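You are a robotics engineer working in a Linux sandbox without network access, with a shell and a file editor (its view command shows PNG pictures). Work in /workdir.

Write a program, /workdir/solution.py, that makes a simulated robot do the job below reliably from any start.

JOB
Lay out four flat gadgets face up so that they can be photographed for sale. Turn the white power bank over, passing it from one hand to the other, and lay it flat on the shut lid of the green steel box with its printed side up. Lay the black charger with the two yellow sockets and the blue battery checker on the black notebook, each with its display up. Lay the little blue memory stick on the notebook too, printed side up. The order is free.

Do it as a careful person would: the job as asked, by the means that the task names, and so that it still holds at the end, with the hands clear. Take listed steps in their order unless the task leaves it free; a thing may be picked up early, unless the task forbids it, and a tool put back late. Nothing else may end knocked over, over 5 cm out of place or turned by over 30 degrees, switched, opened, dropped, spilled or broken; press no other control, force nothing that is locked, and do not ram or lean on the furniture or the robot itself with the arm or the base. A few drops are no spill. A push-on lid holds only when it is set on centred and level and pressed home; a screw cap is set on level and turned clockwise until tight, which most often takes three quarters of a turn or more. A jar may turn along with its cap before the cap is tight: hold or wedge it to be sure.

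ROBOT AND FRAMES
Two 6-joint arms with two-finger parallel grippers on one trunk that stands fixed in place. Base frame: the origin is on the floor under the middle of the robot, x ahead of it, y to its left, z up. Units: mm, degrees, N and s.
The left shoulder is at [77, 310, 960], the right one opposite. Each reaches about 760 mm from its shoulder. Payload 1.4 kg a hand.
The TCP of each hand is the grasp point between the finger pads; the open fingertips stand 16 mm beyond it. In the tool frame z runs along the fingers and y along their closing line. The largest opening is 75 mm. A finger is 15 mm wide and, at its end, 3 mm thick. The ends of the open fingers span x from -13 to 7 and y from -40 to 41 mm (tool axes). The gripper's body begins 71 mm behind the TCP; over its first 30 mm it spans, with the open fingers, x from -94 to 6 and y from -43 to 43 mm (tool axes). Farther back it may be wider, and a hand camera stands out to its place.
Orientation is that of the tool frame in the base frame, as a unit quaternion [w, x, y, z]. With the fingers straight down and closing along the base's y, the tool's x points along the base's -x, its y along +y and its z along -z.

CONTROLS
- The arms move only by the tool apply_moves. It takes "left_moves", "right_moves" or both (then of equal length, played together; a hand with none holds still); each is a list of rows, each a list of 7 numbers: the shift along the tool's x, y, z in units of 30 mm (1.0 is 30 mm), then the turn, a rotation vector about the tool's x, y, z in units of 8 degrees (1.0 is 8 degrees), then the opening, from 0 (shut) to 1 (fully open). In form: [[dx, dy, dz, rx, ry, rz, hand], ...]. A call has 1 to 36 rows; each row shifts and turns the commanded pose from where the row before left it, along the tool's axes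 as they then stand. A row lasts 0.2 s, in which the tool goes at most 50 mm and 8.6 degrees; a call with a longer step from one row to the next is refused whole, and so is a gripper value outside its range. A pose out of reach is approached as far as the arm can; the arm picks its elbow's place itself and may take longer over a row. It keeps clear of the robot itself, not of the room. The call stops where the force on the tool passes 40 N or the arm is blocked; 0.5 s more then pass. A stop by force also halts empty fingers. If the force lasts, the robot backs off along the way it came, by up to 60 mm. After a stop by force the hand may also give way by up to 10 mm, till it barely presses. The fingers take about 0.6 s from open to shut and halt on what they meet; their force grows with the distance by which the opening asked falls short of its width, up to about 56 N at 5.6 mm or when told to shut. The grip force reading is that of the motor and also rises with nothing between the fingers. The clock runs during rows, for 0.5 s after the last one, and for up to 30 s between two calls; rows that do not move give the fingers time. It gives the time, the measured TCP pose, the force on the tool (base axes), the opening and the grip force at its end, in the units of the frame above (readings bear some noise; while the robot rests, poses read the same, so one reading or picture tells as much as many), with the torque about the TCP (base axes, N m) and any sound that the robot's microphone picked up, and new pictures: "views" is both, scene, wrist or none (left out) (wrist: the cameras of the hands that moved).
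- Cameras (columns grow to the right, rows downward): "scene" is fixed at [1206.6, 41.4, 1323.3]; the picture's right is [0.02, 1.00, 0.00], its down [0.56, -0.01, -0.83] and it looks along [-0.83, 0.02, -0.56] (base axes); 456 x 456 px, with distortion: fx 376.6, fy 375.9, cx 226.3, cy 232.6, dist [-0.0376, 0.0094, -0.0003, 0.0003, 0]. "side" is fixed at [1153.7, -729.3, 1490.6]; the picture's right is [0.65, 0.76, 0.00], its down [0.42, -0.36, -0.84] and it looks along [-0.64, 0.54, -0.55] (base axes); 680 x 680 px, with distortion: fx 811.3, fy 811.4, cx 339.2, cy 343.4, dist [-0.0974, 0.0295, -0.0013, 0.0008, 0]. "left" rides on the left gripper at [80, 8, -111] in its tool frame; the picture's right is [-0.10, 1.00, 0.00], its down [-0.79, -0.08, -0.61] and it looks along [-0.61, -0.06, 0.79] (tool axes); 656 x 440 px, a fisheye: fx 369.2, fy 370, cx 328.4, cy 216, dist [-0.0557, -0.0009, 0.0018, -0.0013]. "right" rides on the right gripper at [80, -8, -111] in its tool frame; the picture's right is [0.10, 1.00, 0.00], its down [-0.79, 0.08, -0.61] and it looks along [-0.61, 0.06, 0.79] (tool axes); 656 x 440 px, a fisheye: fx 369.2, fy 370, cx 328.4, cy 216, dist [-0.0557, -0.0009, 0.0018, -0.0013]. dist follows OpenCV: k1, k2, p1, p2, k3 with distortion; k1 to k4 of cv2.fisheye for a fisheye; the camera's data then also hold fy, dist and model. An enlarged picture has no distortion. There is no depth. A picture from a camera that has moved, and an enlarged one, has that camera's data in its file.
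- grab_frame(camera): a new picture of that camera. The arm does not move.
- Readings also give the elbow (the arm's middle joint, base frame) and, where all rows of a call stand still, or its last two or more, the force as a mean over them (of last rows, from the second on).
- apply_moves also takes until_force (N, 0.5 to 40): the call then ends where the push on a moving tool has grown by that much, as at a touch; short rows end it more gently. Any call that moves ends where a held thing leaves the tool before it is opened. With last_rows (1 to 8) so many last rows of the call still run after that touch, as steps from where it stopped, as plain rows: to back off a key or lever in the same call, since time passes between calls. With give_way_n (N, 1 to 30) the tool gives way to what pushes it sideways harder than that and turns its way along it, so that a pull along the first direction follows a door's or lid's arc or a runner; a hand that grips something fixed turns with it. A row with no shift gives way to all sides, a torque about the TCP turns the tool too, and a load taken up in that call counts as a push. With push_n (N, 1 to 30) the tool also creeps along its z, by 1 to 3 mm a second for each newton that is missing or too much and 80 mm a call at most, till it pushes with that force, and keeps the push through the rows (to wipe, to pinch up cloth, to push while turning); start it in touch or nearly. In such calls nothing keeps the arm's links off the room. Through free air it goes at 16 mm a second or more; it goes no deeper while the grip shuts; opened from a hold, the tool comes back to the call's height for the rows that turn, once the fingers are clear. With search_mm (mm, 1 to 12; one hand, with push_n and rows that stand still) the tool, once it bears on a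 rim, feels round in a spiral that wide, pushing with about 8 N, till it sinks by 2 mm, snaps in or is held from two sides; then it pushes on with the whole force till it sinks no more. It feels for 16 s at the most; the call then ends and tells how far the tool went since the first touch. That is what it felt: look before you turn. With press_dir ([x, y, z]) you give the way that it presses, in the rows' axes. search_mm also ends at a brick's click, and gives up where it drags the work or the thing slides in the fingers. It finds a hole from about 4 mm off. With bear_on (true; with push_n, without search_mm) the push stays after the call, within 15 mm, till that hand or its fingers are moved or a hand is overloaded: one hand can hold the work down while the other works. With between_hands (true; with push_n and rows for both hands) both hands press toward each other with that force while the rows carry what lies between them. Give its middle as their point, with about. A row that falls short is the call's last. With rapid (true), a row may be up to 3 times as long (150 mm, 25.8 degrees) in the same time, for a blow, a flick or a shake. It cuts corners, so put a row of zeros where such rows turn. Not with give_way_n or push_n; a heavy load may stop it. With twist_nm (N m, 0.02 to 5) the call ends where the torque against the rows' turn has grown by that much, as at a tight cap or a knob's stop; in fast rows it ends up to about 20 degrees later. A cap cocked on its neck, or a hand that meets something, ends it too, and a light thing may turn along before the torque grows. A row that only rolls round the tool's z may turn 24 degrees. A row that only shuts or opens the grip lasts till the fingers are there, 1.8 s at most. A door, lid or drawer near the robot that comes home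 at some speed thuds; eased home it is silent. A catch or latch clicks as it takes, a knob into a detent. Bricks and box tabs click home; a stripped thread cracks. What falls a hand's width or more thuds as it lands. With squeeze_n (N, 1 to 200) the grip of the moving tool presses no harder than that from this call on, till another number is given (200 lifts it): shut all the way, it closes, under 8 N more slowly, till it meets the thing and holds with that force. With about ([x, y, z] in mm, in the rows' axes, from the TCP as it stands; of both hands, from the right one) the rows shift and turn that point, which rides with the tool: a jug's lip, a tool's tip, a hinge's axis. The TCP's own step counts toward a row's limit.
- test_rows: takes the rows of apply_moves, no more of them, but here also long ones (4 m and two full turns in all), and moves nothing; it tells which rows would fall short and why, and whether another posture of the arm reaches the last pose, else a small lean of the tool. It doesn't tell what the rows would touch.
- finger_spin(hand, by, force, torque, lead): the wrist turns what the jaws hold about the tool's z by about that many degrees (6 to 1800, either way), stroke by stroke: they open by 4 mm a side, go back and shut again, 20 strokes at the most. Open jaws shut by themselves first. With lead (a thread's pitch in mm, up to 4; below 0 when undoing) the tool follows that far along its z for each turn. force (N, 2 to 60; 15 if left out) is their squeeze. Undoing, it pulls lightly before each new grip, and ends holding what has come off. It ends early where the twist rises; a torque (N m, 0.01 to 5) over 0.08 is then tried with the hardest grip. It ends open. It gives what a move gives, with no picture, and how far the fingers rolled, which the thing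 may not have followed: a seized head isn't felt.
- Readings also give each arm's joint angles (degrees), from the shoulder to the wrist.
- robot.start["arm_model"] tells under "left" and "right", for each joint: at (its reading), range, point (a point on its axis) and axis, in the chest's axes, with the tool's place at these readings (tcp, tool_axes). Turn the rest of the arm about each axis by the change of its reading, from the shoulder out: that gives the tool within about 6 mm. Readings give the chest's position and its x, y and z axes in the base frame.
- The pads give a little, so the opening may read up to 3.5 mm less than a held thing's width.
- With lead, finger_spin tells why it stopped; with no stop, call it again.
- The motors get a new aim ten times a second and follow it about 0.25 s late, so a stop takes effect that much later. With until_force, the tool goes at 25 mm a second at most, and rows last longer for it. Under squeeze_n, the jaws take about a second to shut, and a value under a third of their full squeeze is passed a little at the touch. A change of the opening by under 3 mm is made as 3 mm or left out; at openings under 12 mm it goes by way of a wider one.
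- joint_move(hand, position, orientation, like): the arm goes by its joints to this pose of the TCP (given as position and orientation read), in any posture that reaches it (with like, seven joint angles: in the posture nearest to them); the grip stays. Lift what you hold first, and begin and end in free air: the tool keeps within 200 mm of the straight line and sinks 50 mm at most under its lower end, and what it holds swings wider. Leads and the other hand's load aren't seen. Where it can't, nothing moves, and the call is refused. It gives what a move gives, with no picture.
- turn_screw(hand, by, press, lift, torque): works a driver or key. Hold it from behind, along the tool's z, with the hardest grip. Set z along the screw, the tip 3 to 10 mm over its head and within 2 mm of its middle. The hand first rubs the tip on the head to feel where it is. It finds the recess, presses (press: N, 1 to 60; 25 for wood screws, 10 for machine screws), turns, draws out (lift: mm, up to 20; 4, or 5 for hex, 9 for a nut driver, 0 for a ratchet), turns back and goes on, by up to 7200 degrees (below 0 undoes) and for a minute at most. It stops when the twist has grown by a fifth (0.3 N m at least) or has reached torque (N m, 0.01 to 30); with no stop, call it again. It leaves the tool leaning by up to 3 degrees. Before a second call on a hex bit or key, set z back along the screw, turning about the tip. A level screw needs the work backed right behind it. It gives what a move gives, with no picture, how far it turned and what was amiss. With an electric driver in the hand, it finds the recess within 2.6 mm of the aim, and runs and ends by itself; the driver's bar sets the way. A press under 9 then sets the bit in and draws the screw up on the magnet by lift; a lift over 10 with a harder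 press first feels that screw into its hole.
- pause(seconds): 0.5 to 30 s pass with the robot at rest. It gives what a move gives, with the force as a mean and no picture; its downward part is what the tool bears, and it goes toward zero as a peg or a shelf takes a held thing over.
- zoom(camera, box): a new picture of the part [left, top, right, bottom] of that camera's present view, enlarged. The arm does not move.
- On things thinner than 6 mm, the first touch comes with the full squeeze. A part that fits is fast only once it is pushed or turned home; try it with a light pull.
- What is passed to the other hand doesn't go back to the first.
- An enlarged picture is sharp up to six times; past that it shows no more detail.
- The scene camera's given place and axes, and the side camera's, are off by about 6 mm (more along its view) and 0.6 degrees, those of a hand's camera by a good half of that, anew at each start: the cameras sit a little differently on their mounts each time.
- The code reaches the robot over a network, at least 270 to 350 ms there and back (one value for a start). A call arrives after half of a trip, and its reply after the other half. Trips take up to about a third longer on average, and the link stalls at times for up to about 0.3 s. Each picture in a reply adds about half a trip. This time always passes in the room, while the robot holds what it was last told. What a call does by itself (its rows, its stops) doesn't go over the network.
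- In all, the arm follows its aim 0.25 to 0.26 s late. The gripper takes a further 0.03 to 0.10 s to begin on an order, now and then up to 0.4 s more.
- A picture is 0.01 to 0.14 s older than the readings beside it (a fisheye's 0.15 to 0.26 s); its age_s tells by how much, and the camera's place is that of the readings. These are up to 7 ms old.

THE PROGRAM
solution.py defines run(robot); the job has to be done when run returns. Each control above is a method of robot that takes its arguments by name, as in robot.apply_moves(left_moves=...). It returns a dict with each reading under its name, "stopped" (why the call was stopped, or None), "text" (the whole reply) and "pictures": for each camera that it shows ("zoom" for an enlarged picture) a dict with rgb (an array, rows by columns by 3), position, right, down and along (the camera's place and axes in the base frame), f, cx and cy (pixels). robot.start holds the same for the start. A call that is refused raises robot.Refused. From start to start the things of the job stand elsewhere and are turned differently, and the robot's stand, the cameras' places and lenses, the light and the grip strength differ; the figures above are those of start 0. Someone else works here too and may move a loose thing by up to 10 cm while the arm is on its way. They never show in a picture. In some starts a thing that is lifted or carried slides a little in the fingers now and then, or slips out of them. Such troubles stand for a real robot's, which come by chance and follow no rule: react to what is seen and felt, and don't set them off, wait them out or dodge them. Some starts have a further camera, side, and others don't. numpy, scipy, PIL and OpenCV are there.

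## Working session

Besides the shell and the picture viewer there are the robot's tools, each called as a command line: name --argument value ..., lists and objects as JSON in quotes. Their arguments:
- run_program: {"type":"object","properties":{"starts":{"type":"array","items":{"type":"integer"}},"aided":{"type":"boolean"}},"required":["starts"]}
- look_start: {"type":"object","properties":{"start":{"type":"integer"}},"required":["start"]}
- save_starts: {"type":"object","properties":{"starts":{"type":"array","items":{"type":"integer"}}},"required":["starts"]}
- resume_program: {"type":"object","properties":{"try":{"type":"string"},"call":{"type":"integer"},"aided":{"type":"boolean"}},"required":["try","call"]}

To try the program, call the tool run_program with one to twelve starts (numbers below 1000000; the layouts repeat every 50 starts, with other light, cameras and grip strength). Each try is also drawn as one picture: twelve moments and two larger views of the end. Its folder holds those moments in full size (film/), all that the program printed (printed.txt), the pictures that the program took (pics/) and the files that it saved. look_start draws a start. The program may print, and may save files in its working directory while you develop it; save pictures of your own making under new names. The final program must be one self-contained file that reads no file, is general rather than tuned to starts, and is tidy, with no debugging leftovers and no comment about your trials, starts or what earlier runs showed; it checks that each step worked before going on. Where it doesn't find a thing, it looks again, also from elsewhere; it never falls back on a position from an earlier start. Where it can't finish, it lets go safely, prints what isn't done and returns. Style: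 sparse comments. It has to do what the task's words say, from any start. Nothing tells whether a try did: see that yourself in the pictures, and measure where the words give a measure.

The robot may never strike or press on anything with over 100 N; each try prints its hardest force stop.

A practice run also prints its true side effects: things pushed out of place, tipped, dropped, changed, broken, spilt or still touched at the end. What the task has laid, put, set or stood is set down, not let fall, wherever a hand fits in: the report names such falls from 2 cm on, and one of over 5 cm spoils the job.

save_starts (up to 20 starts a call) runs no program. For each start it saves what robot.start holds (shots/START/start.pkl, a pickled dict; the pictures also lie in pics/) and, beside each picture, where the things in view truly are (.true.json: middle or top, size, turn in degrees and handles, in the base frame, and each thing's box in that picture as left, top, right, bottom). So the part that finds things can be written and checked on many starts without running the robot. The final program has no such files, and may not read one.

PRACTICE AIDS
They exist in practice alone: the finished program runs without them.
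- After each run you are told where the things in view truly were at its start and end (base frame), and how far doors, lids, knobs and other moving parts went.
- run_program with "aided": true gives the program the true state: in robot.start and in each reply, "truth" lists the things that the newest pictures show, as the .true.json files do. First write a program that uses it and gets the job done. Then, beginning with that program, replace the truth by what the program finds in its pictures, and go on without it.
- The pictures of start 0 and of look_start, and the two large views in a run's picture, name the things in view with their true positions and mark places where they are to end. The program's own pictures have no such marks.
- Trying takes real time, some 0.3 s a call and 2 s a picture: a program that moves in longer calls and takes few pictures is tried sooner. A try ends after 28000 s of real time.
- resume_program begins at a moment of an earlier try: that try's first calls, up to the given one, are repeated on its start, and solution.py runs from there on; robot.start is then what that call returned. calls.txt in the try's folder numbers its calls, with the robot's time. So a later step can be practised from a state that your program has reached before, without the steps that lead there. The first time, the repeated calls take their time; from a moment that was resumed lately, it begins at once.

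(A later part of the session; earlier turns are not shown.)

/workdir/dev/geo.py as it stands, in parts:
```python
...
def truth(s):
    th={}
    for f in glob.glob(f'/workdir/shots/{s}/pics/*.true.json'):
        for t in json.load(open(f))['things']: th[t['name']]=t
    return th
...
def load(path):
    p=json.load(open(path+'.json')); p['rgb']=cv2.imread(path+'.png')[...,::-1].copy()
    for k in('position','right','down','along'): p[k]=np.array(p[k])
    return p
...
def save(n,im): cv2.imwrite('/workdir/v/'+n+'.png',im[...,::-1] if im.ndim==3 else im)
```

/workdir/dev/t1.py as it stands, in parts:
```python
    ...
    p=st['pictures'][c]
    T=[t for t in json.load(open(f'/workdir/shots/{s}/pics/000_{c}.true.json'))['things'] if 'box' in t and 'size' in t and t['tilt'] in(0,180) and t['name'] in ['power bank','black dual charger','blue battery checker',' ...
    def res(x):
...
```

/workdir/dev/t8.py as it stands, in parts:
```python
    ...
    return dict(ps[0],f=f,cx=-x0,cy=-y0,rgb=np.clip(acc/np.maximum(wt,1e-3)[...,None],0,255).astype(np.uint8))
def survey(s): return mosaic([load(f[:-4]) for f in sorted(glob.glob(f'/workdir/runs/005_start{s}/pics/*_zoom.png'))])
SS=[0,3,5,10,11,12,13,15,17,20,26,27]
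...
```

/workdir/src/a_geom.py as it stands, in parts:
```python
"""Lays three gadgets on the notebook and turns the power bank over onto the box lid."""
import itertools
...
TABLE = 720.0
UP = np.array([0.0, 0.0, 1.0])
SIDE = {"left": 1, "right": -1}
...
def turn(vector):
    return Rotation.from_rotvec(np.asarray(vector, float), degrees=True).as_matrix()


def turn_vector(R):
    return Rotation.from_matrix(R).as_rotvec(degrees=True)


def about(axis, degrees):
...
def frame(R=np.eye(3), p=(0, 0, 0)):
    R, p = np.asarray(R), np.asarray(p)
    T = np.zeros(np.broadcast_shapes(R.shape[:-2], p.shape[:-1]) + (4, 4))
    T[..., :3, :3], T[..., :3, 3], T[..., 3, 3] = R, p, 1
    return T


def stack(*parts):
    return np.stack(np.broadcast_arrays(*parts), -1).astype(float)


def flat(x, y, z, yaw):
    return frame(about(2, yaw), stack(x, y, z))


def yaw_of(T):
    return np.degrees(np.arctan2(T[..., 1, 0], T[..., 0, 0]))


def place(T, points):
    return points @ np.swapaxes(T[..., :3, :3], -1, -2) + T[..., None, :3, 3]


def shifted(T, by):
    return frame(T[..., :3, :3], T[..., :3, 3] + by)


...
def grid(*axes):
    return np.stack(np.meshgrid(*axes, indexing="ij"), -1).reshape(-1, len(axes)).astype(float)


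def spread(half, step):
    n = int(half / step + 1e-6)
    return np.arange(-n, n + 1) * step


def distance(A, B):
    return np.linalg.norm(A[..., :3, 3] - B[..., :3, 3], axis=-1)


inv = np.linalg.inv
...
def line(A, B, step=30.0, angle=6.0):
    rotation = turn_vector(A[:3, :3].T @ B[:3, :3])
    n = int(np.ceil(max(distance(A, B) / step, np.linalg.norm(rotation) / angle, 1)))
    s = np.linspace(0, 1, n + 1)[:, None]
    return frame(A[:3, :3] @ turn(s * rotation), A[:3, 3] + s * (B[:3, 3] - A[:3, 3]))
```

```bash
cd /workdir/src && cat > b_camera.py <<'E'


# ---------------------------------------------------------------- cameras

MAT_PITCH = 14.07
MAT_WAVES = np.array([k / MAT_PITCH * about(2, a)[:2, 0] for k, first in ((3, 0), (3 ** 0.5, 30))
                      for a in (first, first + 60, first + 120)])
WORK_LOW, WORK_HIGH = np.array([170.0, -560.0]), np.array([830.0, 420.0])

# Rim of a finger as its camera sees it, in tool axes; y counts outward from the pad.
FINGER_RIM = np.array([[13, 18.3, -58.2], [7, 7, -15], [6.7, 2, 12.9], [6.3, 0, 13.3], [-3.7, 0, 15.2],
                       [-24.7, 1.3, -1]])
FINGER_HULL = np.r_[FINGER_RIM, [[-47, 0, -31], [-94, 0, -65], [-94, 28, -65], [13, 28, -65]]]


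def camera_of(picture):
    u, _, vt = np.linalg.svd(np.array([picture["right"], picture["down"], picture["along"]], float).T)
    return frame(u @ vt, picture["position"])


def camera_mount(hand):
    R = Rotation.from_matrix([[0.0971, -0.7871, -0.6092], [0.9953, 0.0768, 0.0594], [0, -0.6121, 0.7908]]).as_matrix()
    if hand == "left":
        R = np.diag([1, -1, 1]) @ R @ np.diag([-1, 1, 1])
    return frame(R, [80, 8 * SIDE[hand], -111])


def project(picture, points):
    """Pixels of points given in camera axes, and whether the picture holds them."""
    x, y, z = np.moveaxis(points, -1, 0)
    r = np.hypot(x, y) + 1e-9
    k = picture.get("dist")
    if picture.get("model") == "fisheye":
        t = np.arctan2(r, z)
        t2 = t * t
        scale = t * (1 + t2 * (k[0] + t2 * (k[1] + t2 * (k[2] + t2 * k[3])))) / r
    else:
        scale = 1 / np.maximum(z, 1)
        if k is not None:
            r2 = (r * scale) ** 2
            scale = scale * (1 + r2 * (k[0] + r2 * k[1]))
    u, v = picture["cx"] + picture["f"] * x * scale, picture["cy"] + picture.get("fy", picture["f"]) * y * scale
    rows, columns = picture["rgb"].shape[:2]
    inside = (z > 0.2 * r) & (u > 1) & (u < columns - 2) & (v > 1) & (v < rows - 2)
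    return np.stack([u, v], -1).astype(np.float32), inside


def sample(image, pixels, mode=cv2.INTER_LINEAR):
    pixels = np.asarray(pixels, np.float32)
    count = pixels.size // 2
    packed = np.zeros((-(-count // 1024) * 1024, 2), np.float32)
    packed[:count] = pixels.reshape(-1, 2)
    values = cv2.remap(image, packed.reshape(-1, 1024, 2), None, mode)
    return values.reshape((-1,) + image.shape[2:])[:count].reshape(pixels.shape[:-1] + image.shape[2:])


def blur(image, sigma):
    return cv2.GaussianBlur(np.asarray(image, np.float32), (0, 0), sigma)


def ramp(value, low, high):
    return np.clip((value - low) / (high - low), 0, 1).astype(np.float32)


def disc(size):
    size = 2 * max(1, round(size / 2)) + 1
    return cv2.getStructuringElement(cv2.MORPH_ELLIPSE, (size, size))


def log_gray(picture):
    return np.log(picture["rgb"].mean(2, dtype=np.float32) + 10)


def zoom_boxes(picture):
    """Boxes that cover the work area at a little over a pixel a millimetre."""
    camera = camera_of(picture)
    x, y = grid(*[np.arange(a, b + 1, 20) for a, b in zip(WORK_LOW + 20, WORK_HIGH)]).T
    uv, inside = project(picture, place(inv(camera), stack(x, y, TABLE)))
    uv, limit = uv[inside], np.array(picture["rgb"].shape[1::-1])
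    ray = np.r_[(WORK_LOW + WORK_HIGH) / 2, TABLE] - camera[:3, 3]
    size = int(min(limit.min(), limit[0] * 1.1 * picture["f"] * -ray[2] / (ray @ ray)))
    low, high = uv.min(0), uv.max(0)
    counts = np.ceil((high - low - 6) / (size - 6)).astype(int)
    corners = np.clip(grid(*map(np.linspace, low, high - size, counts)), 0, limit - size).astype(int)
    return [[*c.tolist(), *(c + size).tolist()] for c in corners if ((uv > c) & (uv < c + size)).all(1).sum() > 10]


def stitch(tiles):
    f = np.mean([t["f"] for t in tiles])
    shape = np.array(tiles[0]["rgb"].shape[1::-1])
    low = np.min([-np.array([t["cx"], t["cy"]]) * f / t["f"] for t in tiles], 0)
    high = np.max([(shape - [t["cx"], t["cy"]]) * f / t["f"] for t in tiles], 0)
    size = tuple((high - low).astype(int).tolist())
    across, down = (np.minimum(np.arange(n), np.arange(n)[::-1]).astype(np.float32) for n in shape)
    fade, total, weight = np.minimum(down[:, None], across), 0, 0
    for t in tiles:
        k = f / t["f"]
        M = np.array([[k, 0, -t["cx"] * k - low[0]], [0, k, -t["cy"] * k - low[1]]])
        w = cv2.warpAffine(fade, M, size)
        rgb = cv2.warpAffine(t["rgb"], M, size, flags=cv2.INTER_CUBIC, borderMode=cv2.BORDER_REPLICATE)
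        total, weight = total + rgb * w[..., None], weight + w
    rgb = (total / np.maximum(weight, 1e-3)[..., None]).astype(np.uint8)
    return dict(rgb=rgb, f=f, cx=-low[0], cy=-low[1], blind=(weight < 1).astype(np.uint8))


def finger_points(points, width, side):
    return (points + [0, width / 2, 0]) * [1, side, 1]


def mask_hand(picture, mount, width, load=None):
    """Marks the fingers, and what they hold, as blind spots of a hand's picture."""
    blind = np.zeros(picture["rgb"].shape[:2], np.uint8)
    for hull in [finger_points(FINGER_HULL, width, side) for side in (-1, 1)] + ([] if load is None else [load]):
        dense = (hull[:, None, None] + (hull - hull[:, None])[:, :, None] * np.linspace(0, 1, 6)[:, None])
        uv, _ = project(picture, place(inv(mount), dense.reshape(-1, 3)))
        cv2.fillConvexPoly(blind, cv2.convexHull(uv.astype(np.int32)), 1)
    return dict(picture, blind=cv2.dilate(blind, disc(6)))


def fit_mount(hand, shots):
    """Where a hand's camera sits, from the outline of the fingers in (picture, opening) pairs."""
    mount = camera_mount(hand)
    pieces = [(a + (b - a) * (np.arange(n)[:, None] + 0.5) / n, (b - a) * 0.01)
              for a, b, n in zip(FINGER_RIM[:-1], FINGER_RIM[1:], (30, 30, 8, 12, 30))]
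    rim = np.concatenate([np.stack([p, p + step], 1) for p, step in pieces])
    grays = [blur(log_gray(picture), 0.7) for picture, _ in shots]
    shift = np.zeros(3)
    for step, depth, reach in ((1, 3, 9), (0.4, 0.6, 1.3), (0.15, 0.25, 0.4)):
        shifts = shift + grid(spread(reach, step), spread(reach, step), spread(4 * depth, depth))
        score = 0
        for (picture, width), gray in zip(shots, grays):
            for side in (-1, 1):
                points = place(inv(mount), finger_points(rim, width, side))
                uv, _ = project(picture, points - shifts[:, None, None])
                along = uv[..., 1, :] - uv[..., 0, :]
                out = along[..., ::-1] * [-side, side] / np.linalg.norm(along, axis=-1, keepdims=True)
                contrast = sample(gray, uv[..., 0, :] + out) - sample(gray, uv[..., 0, :] - out)
                score = score + np.clip(contrast, -0.25, 0.25).mean(-1)
        shift = shifts[score.argmax()]
    return mount @ frame(p=shift)


def on_plane(picture, camera, X, Y, z):
    uv, inside = project(picture, ((stack(X, Y, z) - camera[:3, 3]) @ camera[:3, :3]).astype(np.float32))
    if "blind" in picture:
        inside &= sample(picture["blind"], uv, cv2.INTER_NEAREST) == 0
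    return uv, inside


def sharp_zone(picture, camera, least):
    """Coarse cells of the table that the picture shows with so many pixels a square millimetre."""
    X, Y = np.meshgrid(np.arange(150, 950, 10.0), np.arange(-650, 650, 10.0), indexing="ij")
    uv, inside = on_plane(picture, camera, X, Y, TABLE)
    a, b = np.gradient(uv, 10.0, axis=(0, 1))
    inside &= np.abs(a[..., 0] * b[..., 1] - a[..., 1] * b[..., 0]) > least
    return stack(X[inside], Y[inside])


def mat_response(gray, seen, low):
    """Strength and phase of each wave of the mat's pattern, in cells of 4 mm, from a 1 mm top view."""
    def cells(image):
        return blur(cv2.resize(image, (image.shape[1] // 4, image.shape[0] // 4), interpolation=cv2.INTER_AREA), 1.6)

    detail = (gray - blur(gray, 3)) * seen
    energy = np.sqrt(cells(detail * detail)) + 0.02
    x, y = (low[i] + np.arange(gray.shape[i]) for i in (0, 1))
    waves = []
    for kx, ky in MAT_WAVES:
        carrier = np.outer(*(np.exp(-2j * np.pi * phase).astype(np.complex64) for phase in (kx * x, ky * y)))
        waves.append((cells(detail * carrier.real) + 1j * cells(detail * carrier.imag)) / energy)
    waves = np.array(waves)
    return waves, ramp(np.linalg.norm(waves, axis=0), 0.25, 0.4)


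def level_camera(picture, camera):
    """True turn and height of a camera, from the regular pattern of the mat; None where that isn't clear."""
    zone = sharp_zone(picture, camera, 0.35)
    if len(zone) < 40 or np.ptp(zone, axis=0).min() < 60:
        return None
    low, cells = zone.min(0), (np.ptp(zone, axis=0) // 4).astype(int)
    X, Y = np.meshgrid(*(low[i] + np.arange(4 * cells[i]) for i in (0, 1)), indexing="ij")
    gray, camera = log_gray(picture), camera.copy()
    if camera[2, 3] - TABLE < 150:
        gray = blur(gray, 0.8)
    for lag in (2, 2, 2, 5, 12, 25, None):
        uv, seen = on_plane(picture, camera, X, Y, TABLE)
        waves, weight = mat_response(cv2.remap(gray, uv, None, cv2.INTER_CUBIC, borderMode=cv2.BORDER_REPLICATE),
                                     seen, low)
        waves = waves * weight
        if lag is None:
            order = np.abs(waves[:3].sum((1, 2))) / (np.abs(waves[:3]).sum((1, 2)) + 1e-6)
            return camera if order.mean() > 0.85 and weight.sum() > 250 else None
        ray = stack(X[::4, ::4] + 1.5, Y[::4, ::4] + 1.5, TABLE) - camera[:3, 3]
        slope = ray[..., :2] / ray[..., 2:]
        moves = [np.cross(axis, ray) for axis in np.eye(3)] + [UP]
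        phase = 2 * np.pi * np.einsum("kc,xycp->kxyp", MAT_WAVES,
                                      np.stack([m[..., :2] - slope * m[..., 2:] for m in moves], -1))
        A, change = [], []
        for a, b in ((np.s_[:, :-lag:2, ::2], np.s_[:, lag::2, ::2]), (np.s_[:, ::2, :-lag:2], np.s_[:, ::2, lag::2])):
            product = waves[b] * waves[a].conj()
            strong = np.abs(product) > 0.005
            A.append((phase[b] - phase[a])[strong])
            change.append(product[strong])
        A, change = np.concatenate(A), np.concatenate(change)
        if len(change) >= 100:
            x = robust_solve(A, np.angle(change), np.abs(change), 0.2, np.diag([1, 1, 1, 1e-5]))
            camera = frame(turn(np.degrees(x[:3])) @ camera[:3, :3], camera[:3, 3] + x[3] * UP)


def robust_solve(A, b, weight, scale, prior, pull=0):
    w = weight
    for _ in range(5):
        x = np.linalg.solve((A.T * w) @ A + prior, (A.T * w) @ b + pull)
        w = weight / (1 + ((b - A @ x) / scale) ** 2)
    return x
E
cat > c_things.py <<'E'


# ---------------------------------------------------------------- finding things

@dataclass(frozen=True)
class Kind:
    name: str
    size: tuple         # of the body: length, width, height
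    corner: float       # radius of the upright edges
    bevel: float        # radius of the level edges
    tone: str           # the colour by which it stands out
    marks: tuple = ()   # light patches on its face: x from, x to, y from, y to, lightness


CHARGER = Kind("charger", (102, 58, 32), 7, 3, "dark",
               ((-30, 25, -18, 22, 0.5), (35, 44, 7, 21, 1.5), (-42, -37, -10, 16, 1.0), (33, 45, -23, -20, 1.0),
                (33, 45, -1, 2, 1.0)))
CHECKER = Kind("checker", (82, 48, 18), 5, 2, "blue", ((-33, 33, -9, 17, 1.0), (-27, 27, -20, -16, 0.6)))
STICK = Kind("memory stick", (46, 18, 9), 3, 2, "blue", ((-10, 8, -2.5, 2.5, 1.0),))
BANK = Kind("power bank", (140, 68, 16), 8, 3, "white")
NOTEBOOK = Kind("notebook", (210, 150, 13), 4, 0, "plain")
BOX = Kind("box", (234, 158, 73), 8, 1, "green")
GADGETS = (CHARGER, CHECKER, STICK)
PLUG = 12


def corners_of(kind, T, margin=0.0):
    return place(T, grid(*[(-s / 2 - margin, s / 2 + margin) for s in kind.size]))


class View:
    """A picture redrawn on a level plane as seen from above, with a map for each tone."""

    def __init__(self, picture, camera, low, high, cell, height=TABLE, neutral=None):
        self.eye, self.low, self.cell, self.height = camera[:3, 3], np.asarray(low, float), cell, height
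        X, Y = np.meshgrid(*(np.arange(a, b, cell) for a, b in zip(low, high)), indexing="ij")
        uv, seen = on_plane(picture, camera, X, Y, height)
        self.seen = seen.astype(np.float32)
        self.rgb = cv2.remap(picture["rgb"], uv, None, cv2.INTER_CUBIC, borderMode=cv2.BORDER_REPLICATE)
        log = np.log(self.rgb.astype(np.float32) + 10)
        self.gray = log.mean(2)
        light = cv2.morphologyEx(blur(self.gray, 0.4 / cell), cv2.MORPH_CLOSE, disc(4 / cell))
        lines = cv2.morphologyEx(light - blur(self.gray, 0.4 / cell), cv2.MORPH_CLOSE, disc(6 / cell))
        lines = cv2.morphologyEx(lines, cv2.MORPH_OPEN, disc(5 / cell))
        if neutral is None:
            neutral = np.median(log[seen & (lines >= np.percentile(lines[seen], 70))], 0) if seen.any() else np.zeros(3)
        self.neutral = neutral
        red, green, blue = np.moveaxis(blur(log, 0.6 / cell) - neutral, 2, 0)
        rough = max(0.08, np.percentile(lines[seen], 75)) if seen.any() else 1
        smooth = 1 - ramp(lines / rough, 0.2, 0.5)
        shade = light - neutral.mean()
        hue = dict(blue=ramp(blue - red, 0.35, 0.7), green=ramp(green - blue, 0.12, 0.3))
        plain = smooth * (1 - np.maximum(hue["blue"], hue["green"]))
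        self.tones = dict(hue, rough=1 - smooth, white=plain * ramp(shade, 0.05, 0.35),
                          dark=(0.4 + 0.6 * plain) * (1 - hue["blue"]) * (1 - hue["green"]) * ramp(-shade, -0.15, 0.25),
                          plain=plain * (1 - 0.5 * ramp(shade, -0.1, 0.3)))
        self.edges = dict(blue=(blue - red).astype(np.float32), green=2 * (green - blue).astype(np.float32),
                          white=self.gray, dark=-light, plain=0.5 * smooth - 0.5 * light)

    def pixels(self, points):
        ray = points - self.eye
        spot = self.eye[:2] + ray[..., :2] * ((self.height - self.eye[2]) / np.minimum(ray[..., 2:], -1))
        return ((spot - self.low) / self.cell)[..., ::-1]

    def shadow(self, solids):
        mask = np.zeros(self.seen.shape, np.uint8)
        for points in solids:
            cv2.fillConvexPoly(mask, cv2.convexHull(np.clip(self.pixels(points), -2e4, 2e4).astype(np.int32)), 1)
        return mask


def outline(kind, T, eye, spacing):
    """Points on the straight runs of a body's silhouette, and their outward directions."""
    half = np.array(kind.size) / 2
    points, normals = [], []
    for axis, side in itertools.product((0, 1), (-1, 1)):
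        n = max(2, round((kind.size[1 - axis] - 2 * kind.corner) / spacing))
        along = ((np.arange(n) + 0.5) / n * 2 - 1) * (half[1 - axis] - kind.corner)
        normal = side * np.eye(3)[axis]
        points.append(along[:, None] * np.eye(3)[1 - axis] + normal * (half[axis] - kind.bevel))
        normals.append(np.tile(normal, (n, 1)))
    points, normals = np.concatenate(points), np.concatenate(normals)
    ray = place(inv(T), eye[None]) - points
    out, up = (ray * normals).sum(-1, keepdims=True), ray[..., 2:]
    graze = (normals * up - UP * out) / np.hypot(out, up)
    points = points + kind.bevel * graze + UP * np.sign(graze[..., 2:]) * (half[2] - kind.bevel)
    return place(T, points), normals @ np.swapaxes(T[..., :3, :3], -1, -2)


def face_points(kind, spacing):
    x, y = grid(*(spread(s / 2 - kind.bevel - 1.5, spacing) for s in kind.size[:2])).T
    lightness = np.zeros(len(x))
    for x0, x1, y0, y1, value in kind.marks:
        lightness += value * ramp(np.minimum(x - x0, x1 - x), -1, 1) * ramp(np.minimum(y - y0, y1 - y), -1, 1)
    return stack(x, y, kind.size[2] / 2), lightness


def match(view, seen, kind, T):
    """How well the tone fills the body and ends at its outline, from 0 to 1, for many poses."""
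    def mean(image, points, doubt):
        pixels = view.pixels(points)
        weight = sample(seen, pixels)
        return ((sample(image, pixels) * weight).sum(-1) + doubt * 0.15 * weight.shape[-1]) / (
            weight.sum(-1) + 0.15 * weight.shape[-1])

    tone, gap = view.tones[kind.tone], 1.5 + kind.size[1] / 40
    rim, out = outline(kind, T, view.eye, kind.size[1] / 5)
    face, _ = face_points(kind, kind.size[1] / 5)
    if kind.marks:
        face = face[np.abs(face[:, 0]) > 0.38 * kind.size[0]] if kind is CHECKER else face
    inner = mean(tone, np.concatenate([rim - gap * out, rim - 1.6 * gap * out], -2), 0)
    outer = mean(tone, np.concatenate([rim + gap * out, rim + 2.5 * gap * out], -2), 0.3)
    return (0.65 * inner + 0.35 * mean(tone, place(T, face), 0) - outer + 0.04) / 0.91


def face_match(view, kind, T):
    """Correlation of the top face with the markings that it should show, for many poses."""
    points, lightness = face_points(kind, min(2.5, kind.size[1] / 12))
    pixels = view.pixels(place(T, points))
    w = sample(view.seen, pixels) + 1e-6
    a, b = (v - (v * w).sum(-1, keepdims=True) / w.sum(-1, keepdims=True)
            for v in (sample(blur(view.gray, 0.8 / view.cell), pixels), lightness))
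    return (a * b * w).sum(-1) / np.sqrt(((a * a + 0.002) * w).sum(-1) * (b * b * w).sum(-1) + 1e-6)


def snap(view, seen, kind, T, sigma=(8, 8, 0, 0, 0, 6), reaches=(4, 2.5, 1.5, 1.5)):
    """Draws a pose onto the edges in the view; sigma (mm, degrees) is its freedom in its own axes."""
    run = np.linspace(-0.5, 0.5, 13) * min(16, kind.size[1] / 2)
    start, free = T, np.array(sigma) > 0
    prior = np.diag(1 / np.array(sigma, float)[free] ** 2)
    for reach in reaches:
        rim, out = outline(kind, T, view.eye, np.ptp(run))
        offsets = spread(reach + 1, 0.25)
        strips = rim[:, None, None] + offsets[:, None, None] * out[:, None, None] + \
            run[:, None] * np.cross(T[:3, 2], out)[:, None, None]
        pixels = view.pixels(strips)
        shown = sample(seen, pixels).min(1)
        profile = (sample(view.edges[kind.tone], pixels) * shown[:, None]).sum(2) / (shown.sum(1)[:, None] + 1e-6)
        fall = np.maximum(profile[:, :-8] - profile[:, 8:], 0)
        offsets = offsets[4:-4]
        peak = (fall * (1 - 0.3 * (offsets / reach) ** 2)).argmax(1)
        top = fall[np.arange(len(peak)), peak]
        near = np.maximum(fall - 0.7 * top[:, None], 0) * (np.abs(offsets - offsets[peak, None]) < 1.3)
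        error = near @ offsets / (near.sum(1) + 1e-9)
        weight = ramp(top, 0.04, 0.25) * shown.mean(1)
        # An edge is seen to move only across the plane that it spans with the eye.
        across = np.cross(np.cross(T[:3, 2], out), rim - view.eye)
        across = across / (across * out).sum(1, keepdims=True) @ T[:3, :3]
        A = np.c_[across, np.radians(np.cross(place(inv(T), rim), across))][:, free]
        back = inv(T) @ start
        step = np.zeros(6)
        step[free] = robust_solve(A, error, weight / 0.6 ** 2, 0.4 * reach, prior,
                                  prior @ np.r_[back[:3, 3], turn_vector(back[:3, :3])][free])
        T = T @ frame(turn(step[3:]), step[:3])
    support = (weight * (np.abs(error - A @ step[free]) < 1)).sum()
    return T, support / max(shown.mean(1).sum(), 0.4 * len(rim))


def around(T, reach, step, swing, swing_step):
    x, y, yaw = grid(spread(reach, step), spread(reach, step), spread(swing, swing_step)).T
    return T @ flat(x, y, 0, yaw)


def settle(view, seen, kind, T, reach, swing):
    step, swing_step = 1 + kind.size[1] / 30, 450 / (kind.size[0] + 40)
    poses = around(T, reach, step, swing, swing_step)
    poses = around(poses[match(view, seen, kind, poses).argmax()], step, step / 2, swing_step, swing_step / 3)
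    T, support = snap(view, seen, kind, poses[match(view, seen, kind, poses).argmax()])
    if kind.marks:
        both = T @ flat(0, 0, 0, np.array([0, 180]))
        T = both[face_match(view, kind, both).argmax()]
    return T, float(match(view, seen, kind, T)), support


def candidates(view, seen, kind, base=TABLE, count=4):
    """The best few poses of a thing anywhere in the view."""
    z, step = base + kind.size[2] / 2, max(4, kind.size[1] / 7)
    x, y = grid(*(np.arange(a, b, step) for a, b in zip(WORK_LOW, WORK_HIGH))).T
    size = int(kind.size[1] / view.cell)
    filled = sample(cv2.blur(view.tones[kind.tone] * view.seen, (size, size)), view.pixels(stack(x, y, z)))
    x, y = x[filled > 0.3], y[filled > 0.3]
    if len(x) == 0:
        return []
    poses = flat(x[:, None], y[:, None], z, np.arange(0, 180, 12.0)).reshape(-1, 4, 4)
    scores = np.concatenate([match(view, seen, kind, part) for part in np.array_split(poses, len(poses) // 2000 + 1)])
    found = []
    while len(found) < count and scores.max() > 0.2:
        seed = poses[scores.argmax()]
        found.append(settle(view, seen, kind, seed, step, 12))
        scores[distance(poses, seed) < kind.size[1] / 2] = 0
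    return found
E
cd /workdir; cat > dev/lib.py <<'E'
import glob,json,pickle,time,sys,os
src=''.join(open(f).read() for f in sorted(glob.glob('/workdir/src/[a-y]_*.py')))
open('/tmp/sol.py','w').write(src); sys.path.insert(0,'/tmp')
from sol import *
import sol
from geo import truth,start,load,save
np.set_printoptions(precision=2,suppress=True,linewidth=220)
SS=[0,3,5,10,11,12,13,15,17,20,26,27]
NAMES={CHARGER:'black dual charger',CHECKER:'blue battery checker',STICK:'usb stick',BANK:'power bank',NOTEBOOK:'notebook',BOX:'green steel battery box'}
def truepose(th,k):
    t=th[NAMES[k]]; return flat(*t['centre'],t['yaw']+(90 if k in(BANK,NOTEBOOK) else 0))
def survey(s):
    f=f'/tmp/sv{s}.pkl'
    if not os.path.exists(f):
        t=[load(f[:-4]) for f in sorted(glob.glob(f'/workdir/runs/005_start{s}/pics/*_zoom.png'))]; p=stitch(t); pickle.dump((p,level_camera(p,camera_of(t[0]))),open(f,'wb'))
    return pickle.load(open(f,'rb'))
def draw(im,view,k,T,col=(255,0,0)):
    rim,_=outline(k,T,view.eye,4)
    for u in view.pixels(rim): cv2.circle(im,(int(round(u[0])),int(round(u[1]))),0,col,-1)
    u=view.pixels(place(T,np.array([[0,0,k.size[2]/2],[k.size[0]/2,0,k.size[2]/2]]))).round().astype(int); cv2.line(im,tuple(u[0].tolist()),tuple(u[1].tolist()),col,1)
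def g3(a): return np.repeat((np.clip(a,0,1)*255).astype(np.uint8)[...,None],3,2)
E
cat > dev/v1.py <<'E'
from lib import *
ims=[]
for s in (0,11,15):
    p,cam=survey(s); t0=time.time(); v=View(p,cam,WORK_LOW-[60,0],WORK_HIGH,1); print(time.time()-t0)
    t=v.tones; a=(np.dstack([t['white'],t['green'],t['blue']])*255).astype(np.uint8); b=(np.dstack([t['dark'],t['plain'],t['plain']*0])*255).astype(np.uint8)
    ims.append(cv2.resize(np.hstack([v.rgb,a,b]),None,fx=.6,fy=.6,interpolation=cv2.INTER_AREA))
save('a',np.vstack(ims))
E
cd dev; python v1.py
```

```text
0.0821218490600586
0.08143305778503418
0.0822441577911377
```

View /workdir/v/a.png

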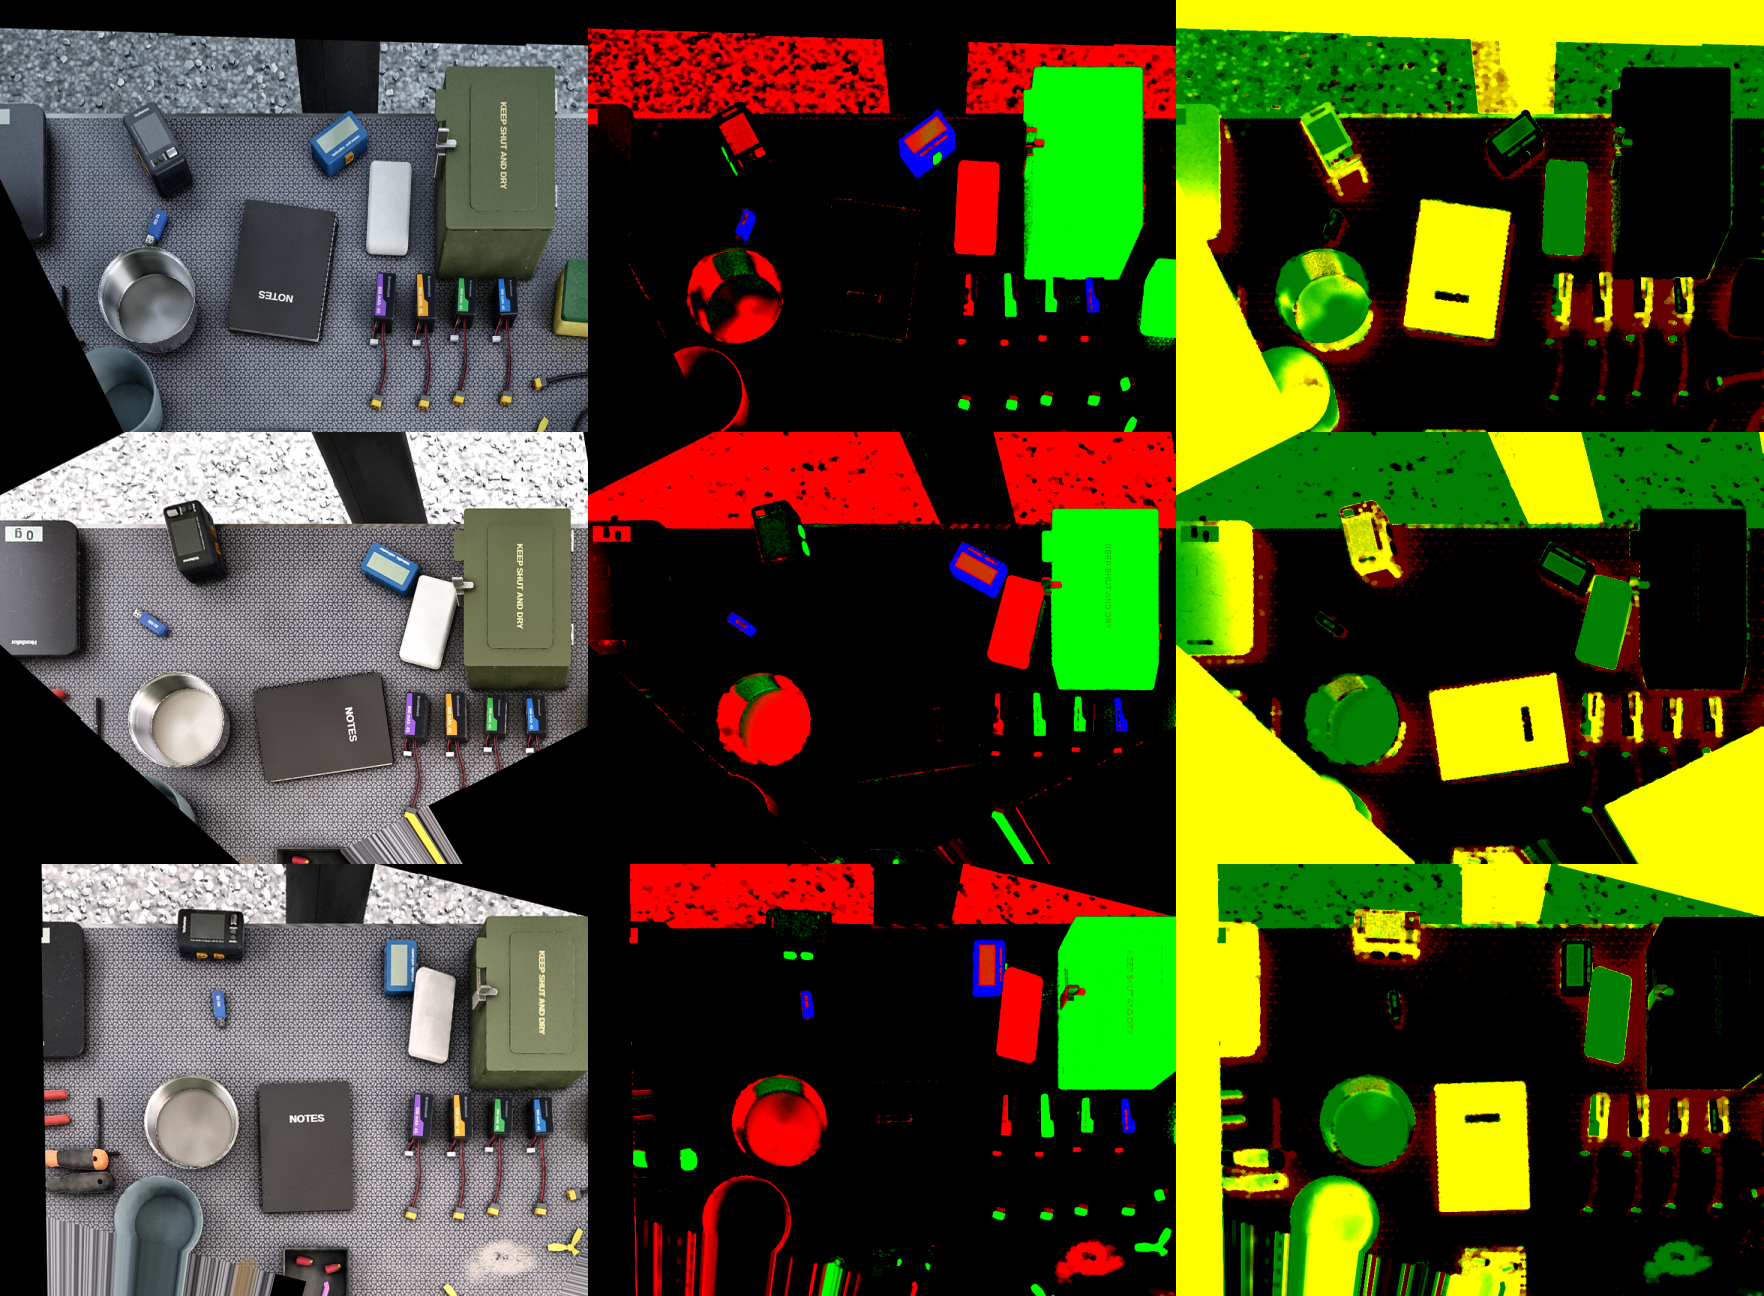

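```bash
cd /workdir; python - <<'E'
import re
s=open('src/c_things.py').read()
s=s.replace('''dark=(0.4 + 0.6 * plain) * (1 - hue["blue"]) * (1 - hue["green"]) * ramp(-shade, -0.15, 0.25),''','''dark=np.maximum(plain * ramp(-shade, -0.5, -0.1), ramp(-shade, 0.2, 0.7) * (1 - hue["blue"])),''')
open('src/c_things.py','w').write(s)
E
cat > dev/v2.py <<'E'
from lib import *
ims=[];E={k:[] for k in NAMES}
for s in SS:
    p,cam=survey(s); t0=time.time(); v=View(p,cam,WORK_LOW-[60,0],WORK_HIGH,1); th=truth(s); im=v.rgb.copy(); out=''; err={}
    for k in NAMES:
        c=candidates(v,v.seen,k); 
        if NAMES[k] not in th: continue
        G=truepose(th,k); c.sort(key=lambda x:distance(x[0],G)); T=c[0][0]; draw(im,v,k,T)
        f=lambda c:'%.2f/%.2f'%c[1:]+('/%.2f'%face_match(v,k,c[0]) if k.marks else '')
        err[k]=np.r_[(T-G)[:2,3],(yaw_of(T)-yaw_of(G)+90)%180-90,yaw_of(G)]
        rest=sorted([x for x in c if distance(x[0],G)>25],key=lambda x:-x[1])
        out+=' | %s %s'%(k.name[:3],f(c[0]))+(' (%s)'%f(rest[0]) if rest else '')
    m=np.median([e[:2] for e in err.values()],0)
    for k,e in err.items(): E[k].append(np.r_[(e[:2]-m)@about(2,e[3])[:2,:2],e[2]])
    print(s,m,out,'%.1fs'%(time.time()-t0)); ims.append(im[80:600,100:])
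for k in E: print(k.name,np.median(E[k],0),np.std(E[k],0),np.abs(E[k]-np.median(E[k],0)).max(0))
save('a',np.vstack([np.hstack(ims[i:i+2]) for i in (0,4,6)]))
E
cd dev; python v2.py
```

```text
Traceback (most recent call last):
  File "/workdir/dev/v2.py", line 6, in <module>
    c=candidates(v,v.seen,k);
  File "/tmp/sol.py", line 541, in candidates
    scores = np.concatenate([match(view, seen, kind, part) for part in np.array_split(poses, len(poses) // 2000 + 1)])
                             ~~~~~^^^^^^^^^^^^^^^^^^^^^^^^
  File "/tmp/sol.py", line 469, in match
    return (0.65 * inner + 0.35 * mean(tone, place(T, face), 0) - outer + 0.04) / 0.91
                                  ~~~~^^^^^^^^^^^^^^^^^^^^^^^^^
  File "/tmp/sol.py", line 458, in mean
    weight = sample(seen, pixels)
  File "/tmp/sol.py", line 194, in sample
    values = cv2.remap(image, packed.reshape(-1, 1024, 2), None, mode)
cv2.error: OpenCV(4.12.0) /io/opencv/modules/imgproc/src/imgwarp.cpp:1703: error: (-215:Assertion failed) !_map1.empty() in function 'remap'
```

View /workdir/v/a.png

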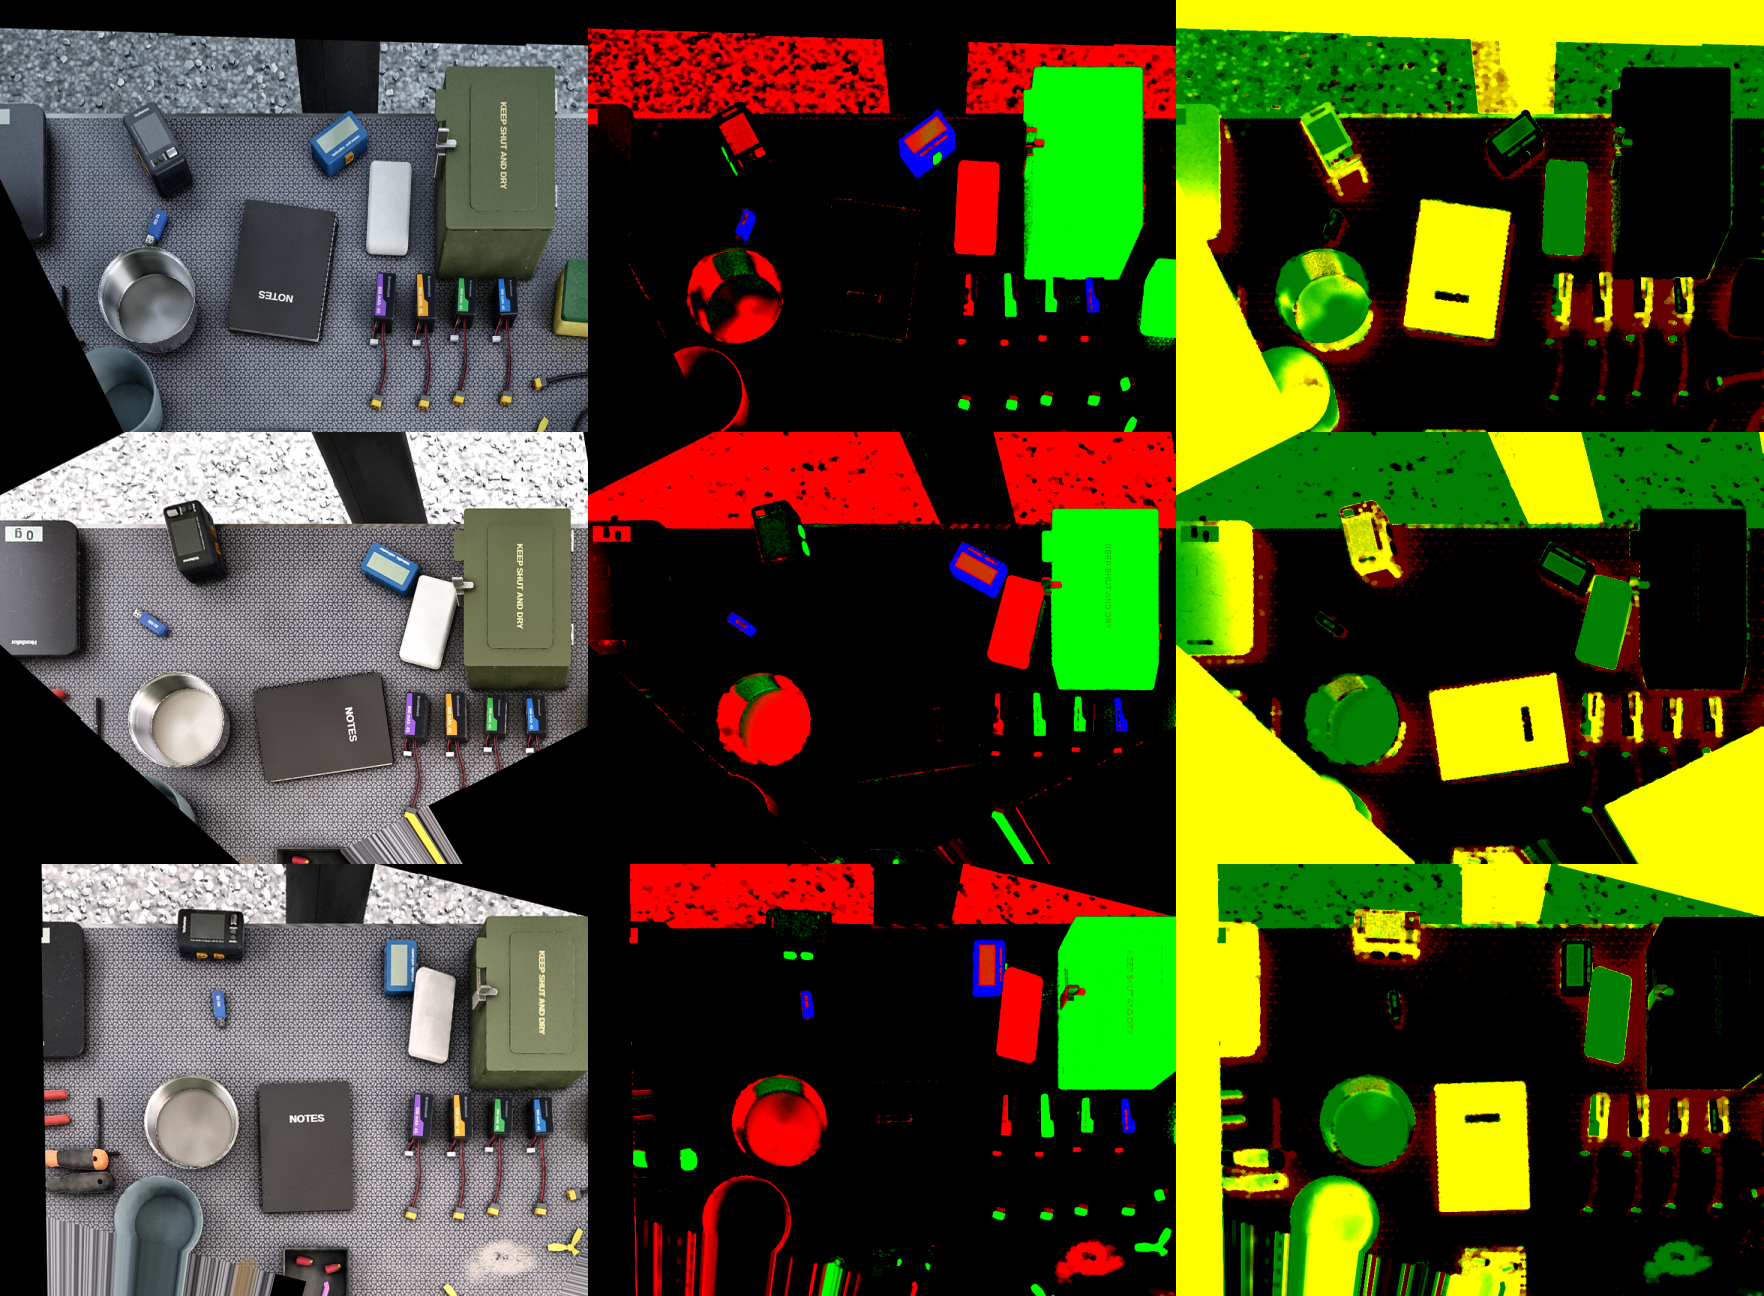

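```bash
cd /workdir; python - <<'E'
s=open('src/c_things.py').read()
s=s.replace('''    face, _ = face_points(kind, kind.size[1] / 5)
    if kind.marks:
        face = face[np.abs(face[:, 0]) > 0.38 * kind.size[0]] if kind is CHECKER else face
''','''    face, lightness = face_points(kind, kind.size[1] / 5)
    face = face[lightness < 0.7]
''')
s=s.replace('''    x, y = grid(*(spread(s / 2 - kind.bevel - 1.5, spacing) for s in kind.size[:2])).T
''','''    x, y = grid(*(np.linspace(-1, 1, round(s / spacing)) * (s / 2 - kind.bevel - 1.5) for s in kind.size[:2])).T
''')
open('src/c_things.py','w').write(s)
E
cd dev; python v2.py
```

```text
0 [-12.75  -4.12]  | cha 0.49/0.42/0.13 (0.47/0.44/0.14) | che 0.71/0.70/0.87 (0.26/0.25/-0.05) | mem 0.85/0.83/0.51 (0.65/0.49/0.21) | pow 0.95/0.95 (0.56/0.79) | not 0.78/0.56 (0.40/0.21) | box 0.90/0.60 (0.56/0.37) 1.2s
3 [-2.8  18.47]  | cha 0.47/0.62/0.30 (0.60/0.56/0.09) | che 0.41/0.48/0.14 (0.37/0.53/0.33) | mem 0.91/1.00/0.83 (0.57/0.42/0.72) | pow 0.96/1.00 (0.60/0.76) | not 0.79/0.52 (0.63/0.87) | box 0.84/0.99 (0.51/0.28) 1.1s
5 [ 9.99 -4.76]  | cha 0.46/0.50/0.05 (0.52/0.50/0.10) | che 0.65/0.53/0.89 (0.42/0.42/0.32) | mem 0.73/0.76/0.23 (0.73/0.76/0.23) | pow 0.74/0.96 (0.62/0.28) | not 0.82/0.65 (0.38/0.17) | box 0.84/0.50 (0.39/0.19) 0.8s
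10 [ 3.49 -5.03]  | cha 0.50/0.27/-0.10 (0.67/0.87/0.27) | che 0.75/1.00/0.92 (0.41/0.34/0.28) | mem 0.87/0.67/0.76 (0.67/0.37/0.25) | pow 0.95/1.00 (0.54/0.76) | not 0.77/0.69 (0.68/0.92) | box 0.85/0.77 (0.35/0.23) 0.9s
11 [1.5  2.27]  | cha 0.43/0.56/0.13 (0.48/0.45/0.23) | che 0.78/1.00/0.94 (0.42/0.50/0.05) | mem 0.88/1.00/0.87 (0.62/0.50/0.30) | pow 0.82/0.99 (0.49/0.46) | not 0.79/0.45 (0.47/0.58) | box 0.87/0.50 (0.52/0.56) 1.0s
12 [2.   5.52]  | cha 0.41/0.38/0.82 (0.52/0.65/0.01) | che 0.85/0.58/0.94 (0.36/0.41/-0.10) | mem 0.93/0.92/0.83 (0.78/0.75/0.66) | pow 0.95/1.00 (0.58/0.71) | not 0.73/0.63 (0.34/0.34) | box 0.94/0.49 (0.61/0.59) 1.0s
13 [ 0.13 -3.08]  | cha 0.44/0.78/0.15 (0.45/0.50/0.03) | che 0.80/1.00/0.87 (0.43/0.49/0.21) | mem 0.76/1.00/0.79 (0.74/0.75/0.19) | pow 0.95/1.00 (0.45/0.26) | not 0.81/0.59 (0.52/0.80) | box 0.89/0.55 (0.55/0.35) 1.0s
15 [-2.79  3.14]  | cha 0.52/0.39/0.13 (0.65/0.72/0.39) | che 0.86/0.92/0.85 (0.47/0.47/0.36) | mem 0.81/0.67/0.72 (0.67/0.24/0.68) | pow 0.83/0.42 (0.45/0.30) | not 0.92/0.99 (0.66/0.68) | box 0.90/0.70 (0.39/0.16) 0.9s
17 [-1.92 -0.32]  | cha 0.44/0.68/0.02 (0.48/0.89/0.05) | che 0.77/0.83/0.93 (0.38/0.34/-0.01) | mem 0.86/0.83/0.56 (0.75/0.75/0.26) | pow 0.85/1.00 (0.49/0.46) | not 0.79/0.77 (0.45/0.32) | box 0.90/0.61 (0.55/0.35) 1.0s
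20 [-8.32 -3.66]  | cha 0.46/0.50/-0.01 (0.59/0.75/0.13) | che 0.75/0.92/0.91 (0.38/0.42/0.23) | mem 0.86/1.00/0.85 (0.76/0.42/0.25) | pow 0.92/1.00 (0.54/0.55) | not 0.78/0.54 (0.36/0.39) | box 0.87/0.66 (0.43/0.53) 0.9s
26 [-5.14  3.33]  | cha 0.56/0.61/0.72 (0.55/0.24/0.01) | che 0.72/0.72/0.79 (0.27/0.27/0.22) | mem 0.84/0.83/0.66 (0.70/0.70/0.31) | pow 0.93/1.00 (0.40/0.42) | not 0.80/0.65 (0.59/0.95) | box 0.84/0.76 (0.52/0.66) 1.2s
27 [0.63 1.15]  | cha 0.45/0.83/-0.07 (0.62/0.70/0.27) | che 0.60/0.57/0.47 (0.44/0.46/0.22) | mem 0.74/0.75/0.66 (0.80/0.77/0.29) | pow 0.85/1.00 (0.50/0.73) | not 0.74/0.68 (0.41/0.22) 0.9s
charger [-7.28  0.91  0.53] [136.38 107.85  33.43] [413.25 219.95  87.8 ]
checker [ 0.07 -0.1   0.18] [9.63 2.39 0.94] [29.52  4.78  2.08]
memory stick [-4.44  0.65  0.62] [55.62 15.35  3.19] [200.43  55.03  10.81]
power bank [-0.07  0.74  0.2 ] [1.82 1.4  0.74] [4.6  3.2  2.63]
notebook [ 0.03 -5.15 -0.01] [2.95 3.94 0.31] [8.26 7.92 0.48]
box [-0.08  4.59 -0.01] [0.66 1.87 0.12] [1.02 3.27 0.3 ]
```

```bash
cd /workdir/dev; cat >> lib.py <<'E'
def regsurvey(s):
    p,cam=survey(s); v=View(p,cam,WORK_LOW-[60,0],WORK_HIGH,1); G=truepose(truth(s),BANK); T=max(candidates(v,v.seen,BANK),key=lambda c:c[1])[0]
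    cam=shifted(cam,np.r_[(G-T)[:2,3],0]); return p,cam
def sheet(ims,n):
    ims=ims+[ims[0]*0]*(-len(ims)%n); return np.vstack([np.hstack(ims[i:i+n]) for i in range(0,len(ims),n)])
E
cat > v3.py <<'E'
from lib import *
ims=[]
for s in SS:
    p,cam=regsurvey(s); G=truepose(truth(s),CHARGER); c=G[:2,3].round(); v=View(p,cam,WORK_LOW-[60,0],WORK_HIGH,1); im=(255*(v.rgb/255.)**.7).astype(np.uint8); t=g3(v.tones['dark']); draw(t,v,CHARGER,G)
    u=v.pixels(G[:3,3]).astype(int); sl=np.s_[max(0,u[1]-85):max(0,u[1]-85)+170,u[0]-80:u[0]+80]
    ims.append(cv2.resize(np.hstack([im[sl],t[sl]]),None,fx=1.4,fy=1.4,interpolation=cv2.INTER_CUBIC))
save('a',sheet(ims,3))
E
python v3.py
```

```text
(no output)
```

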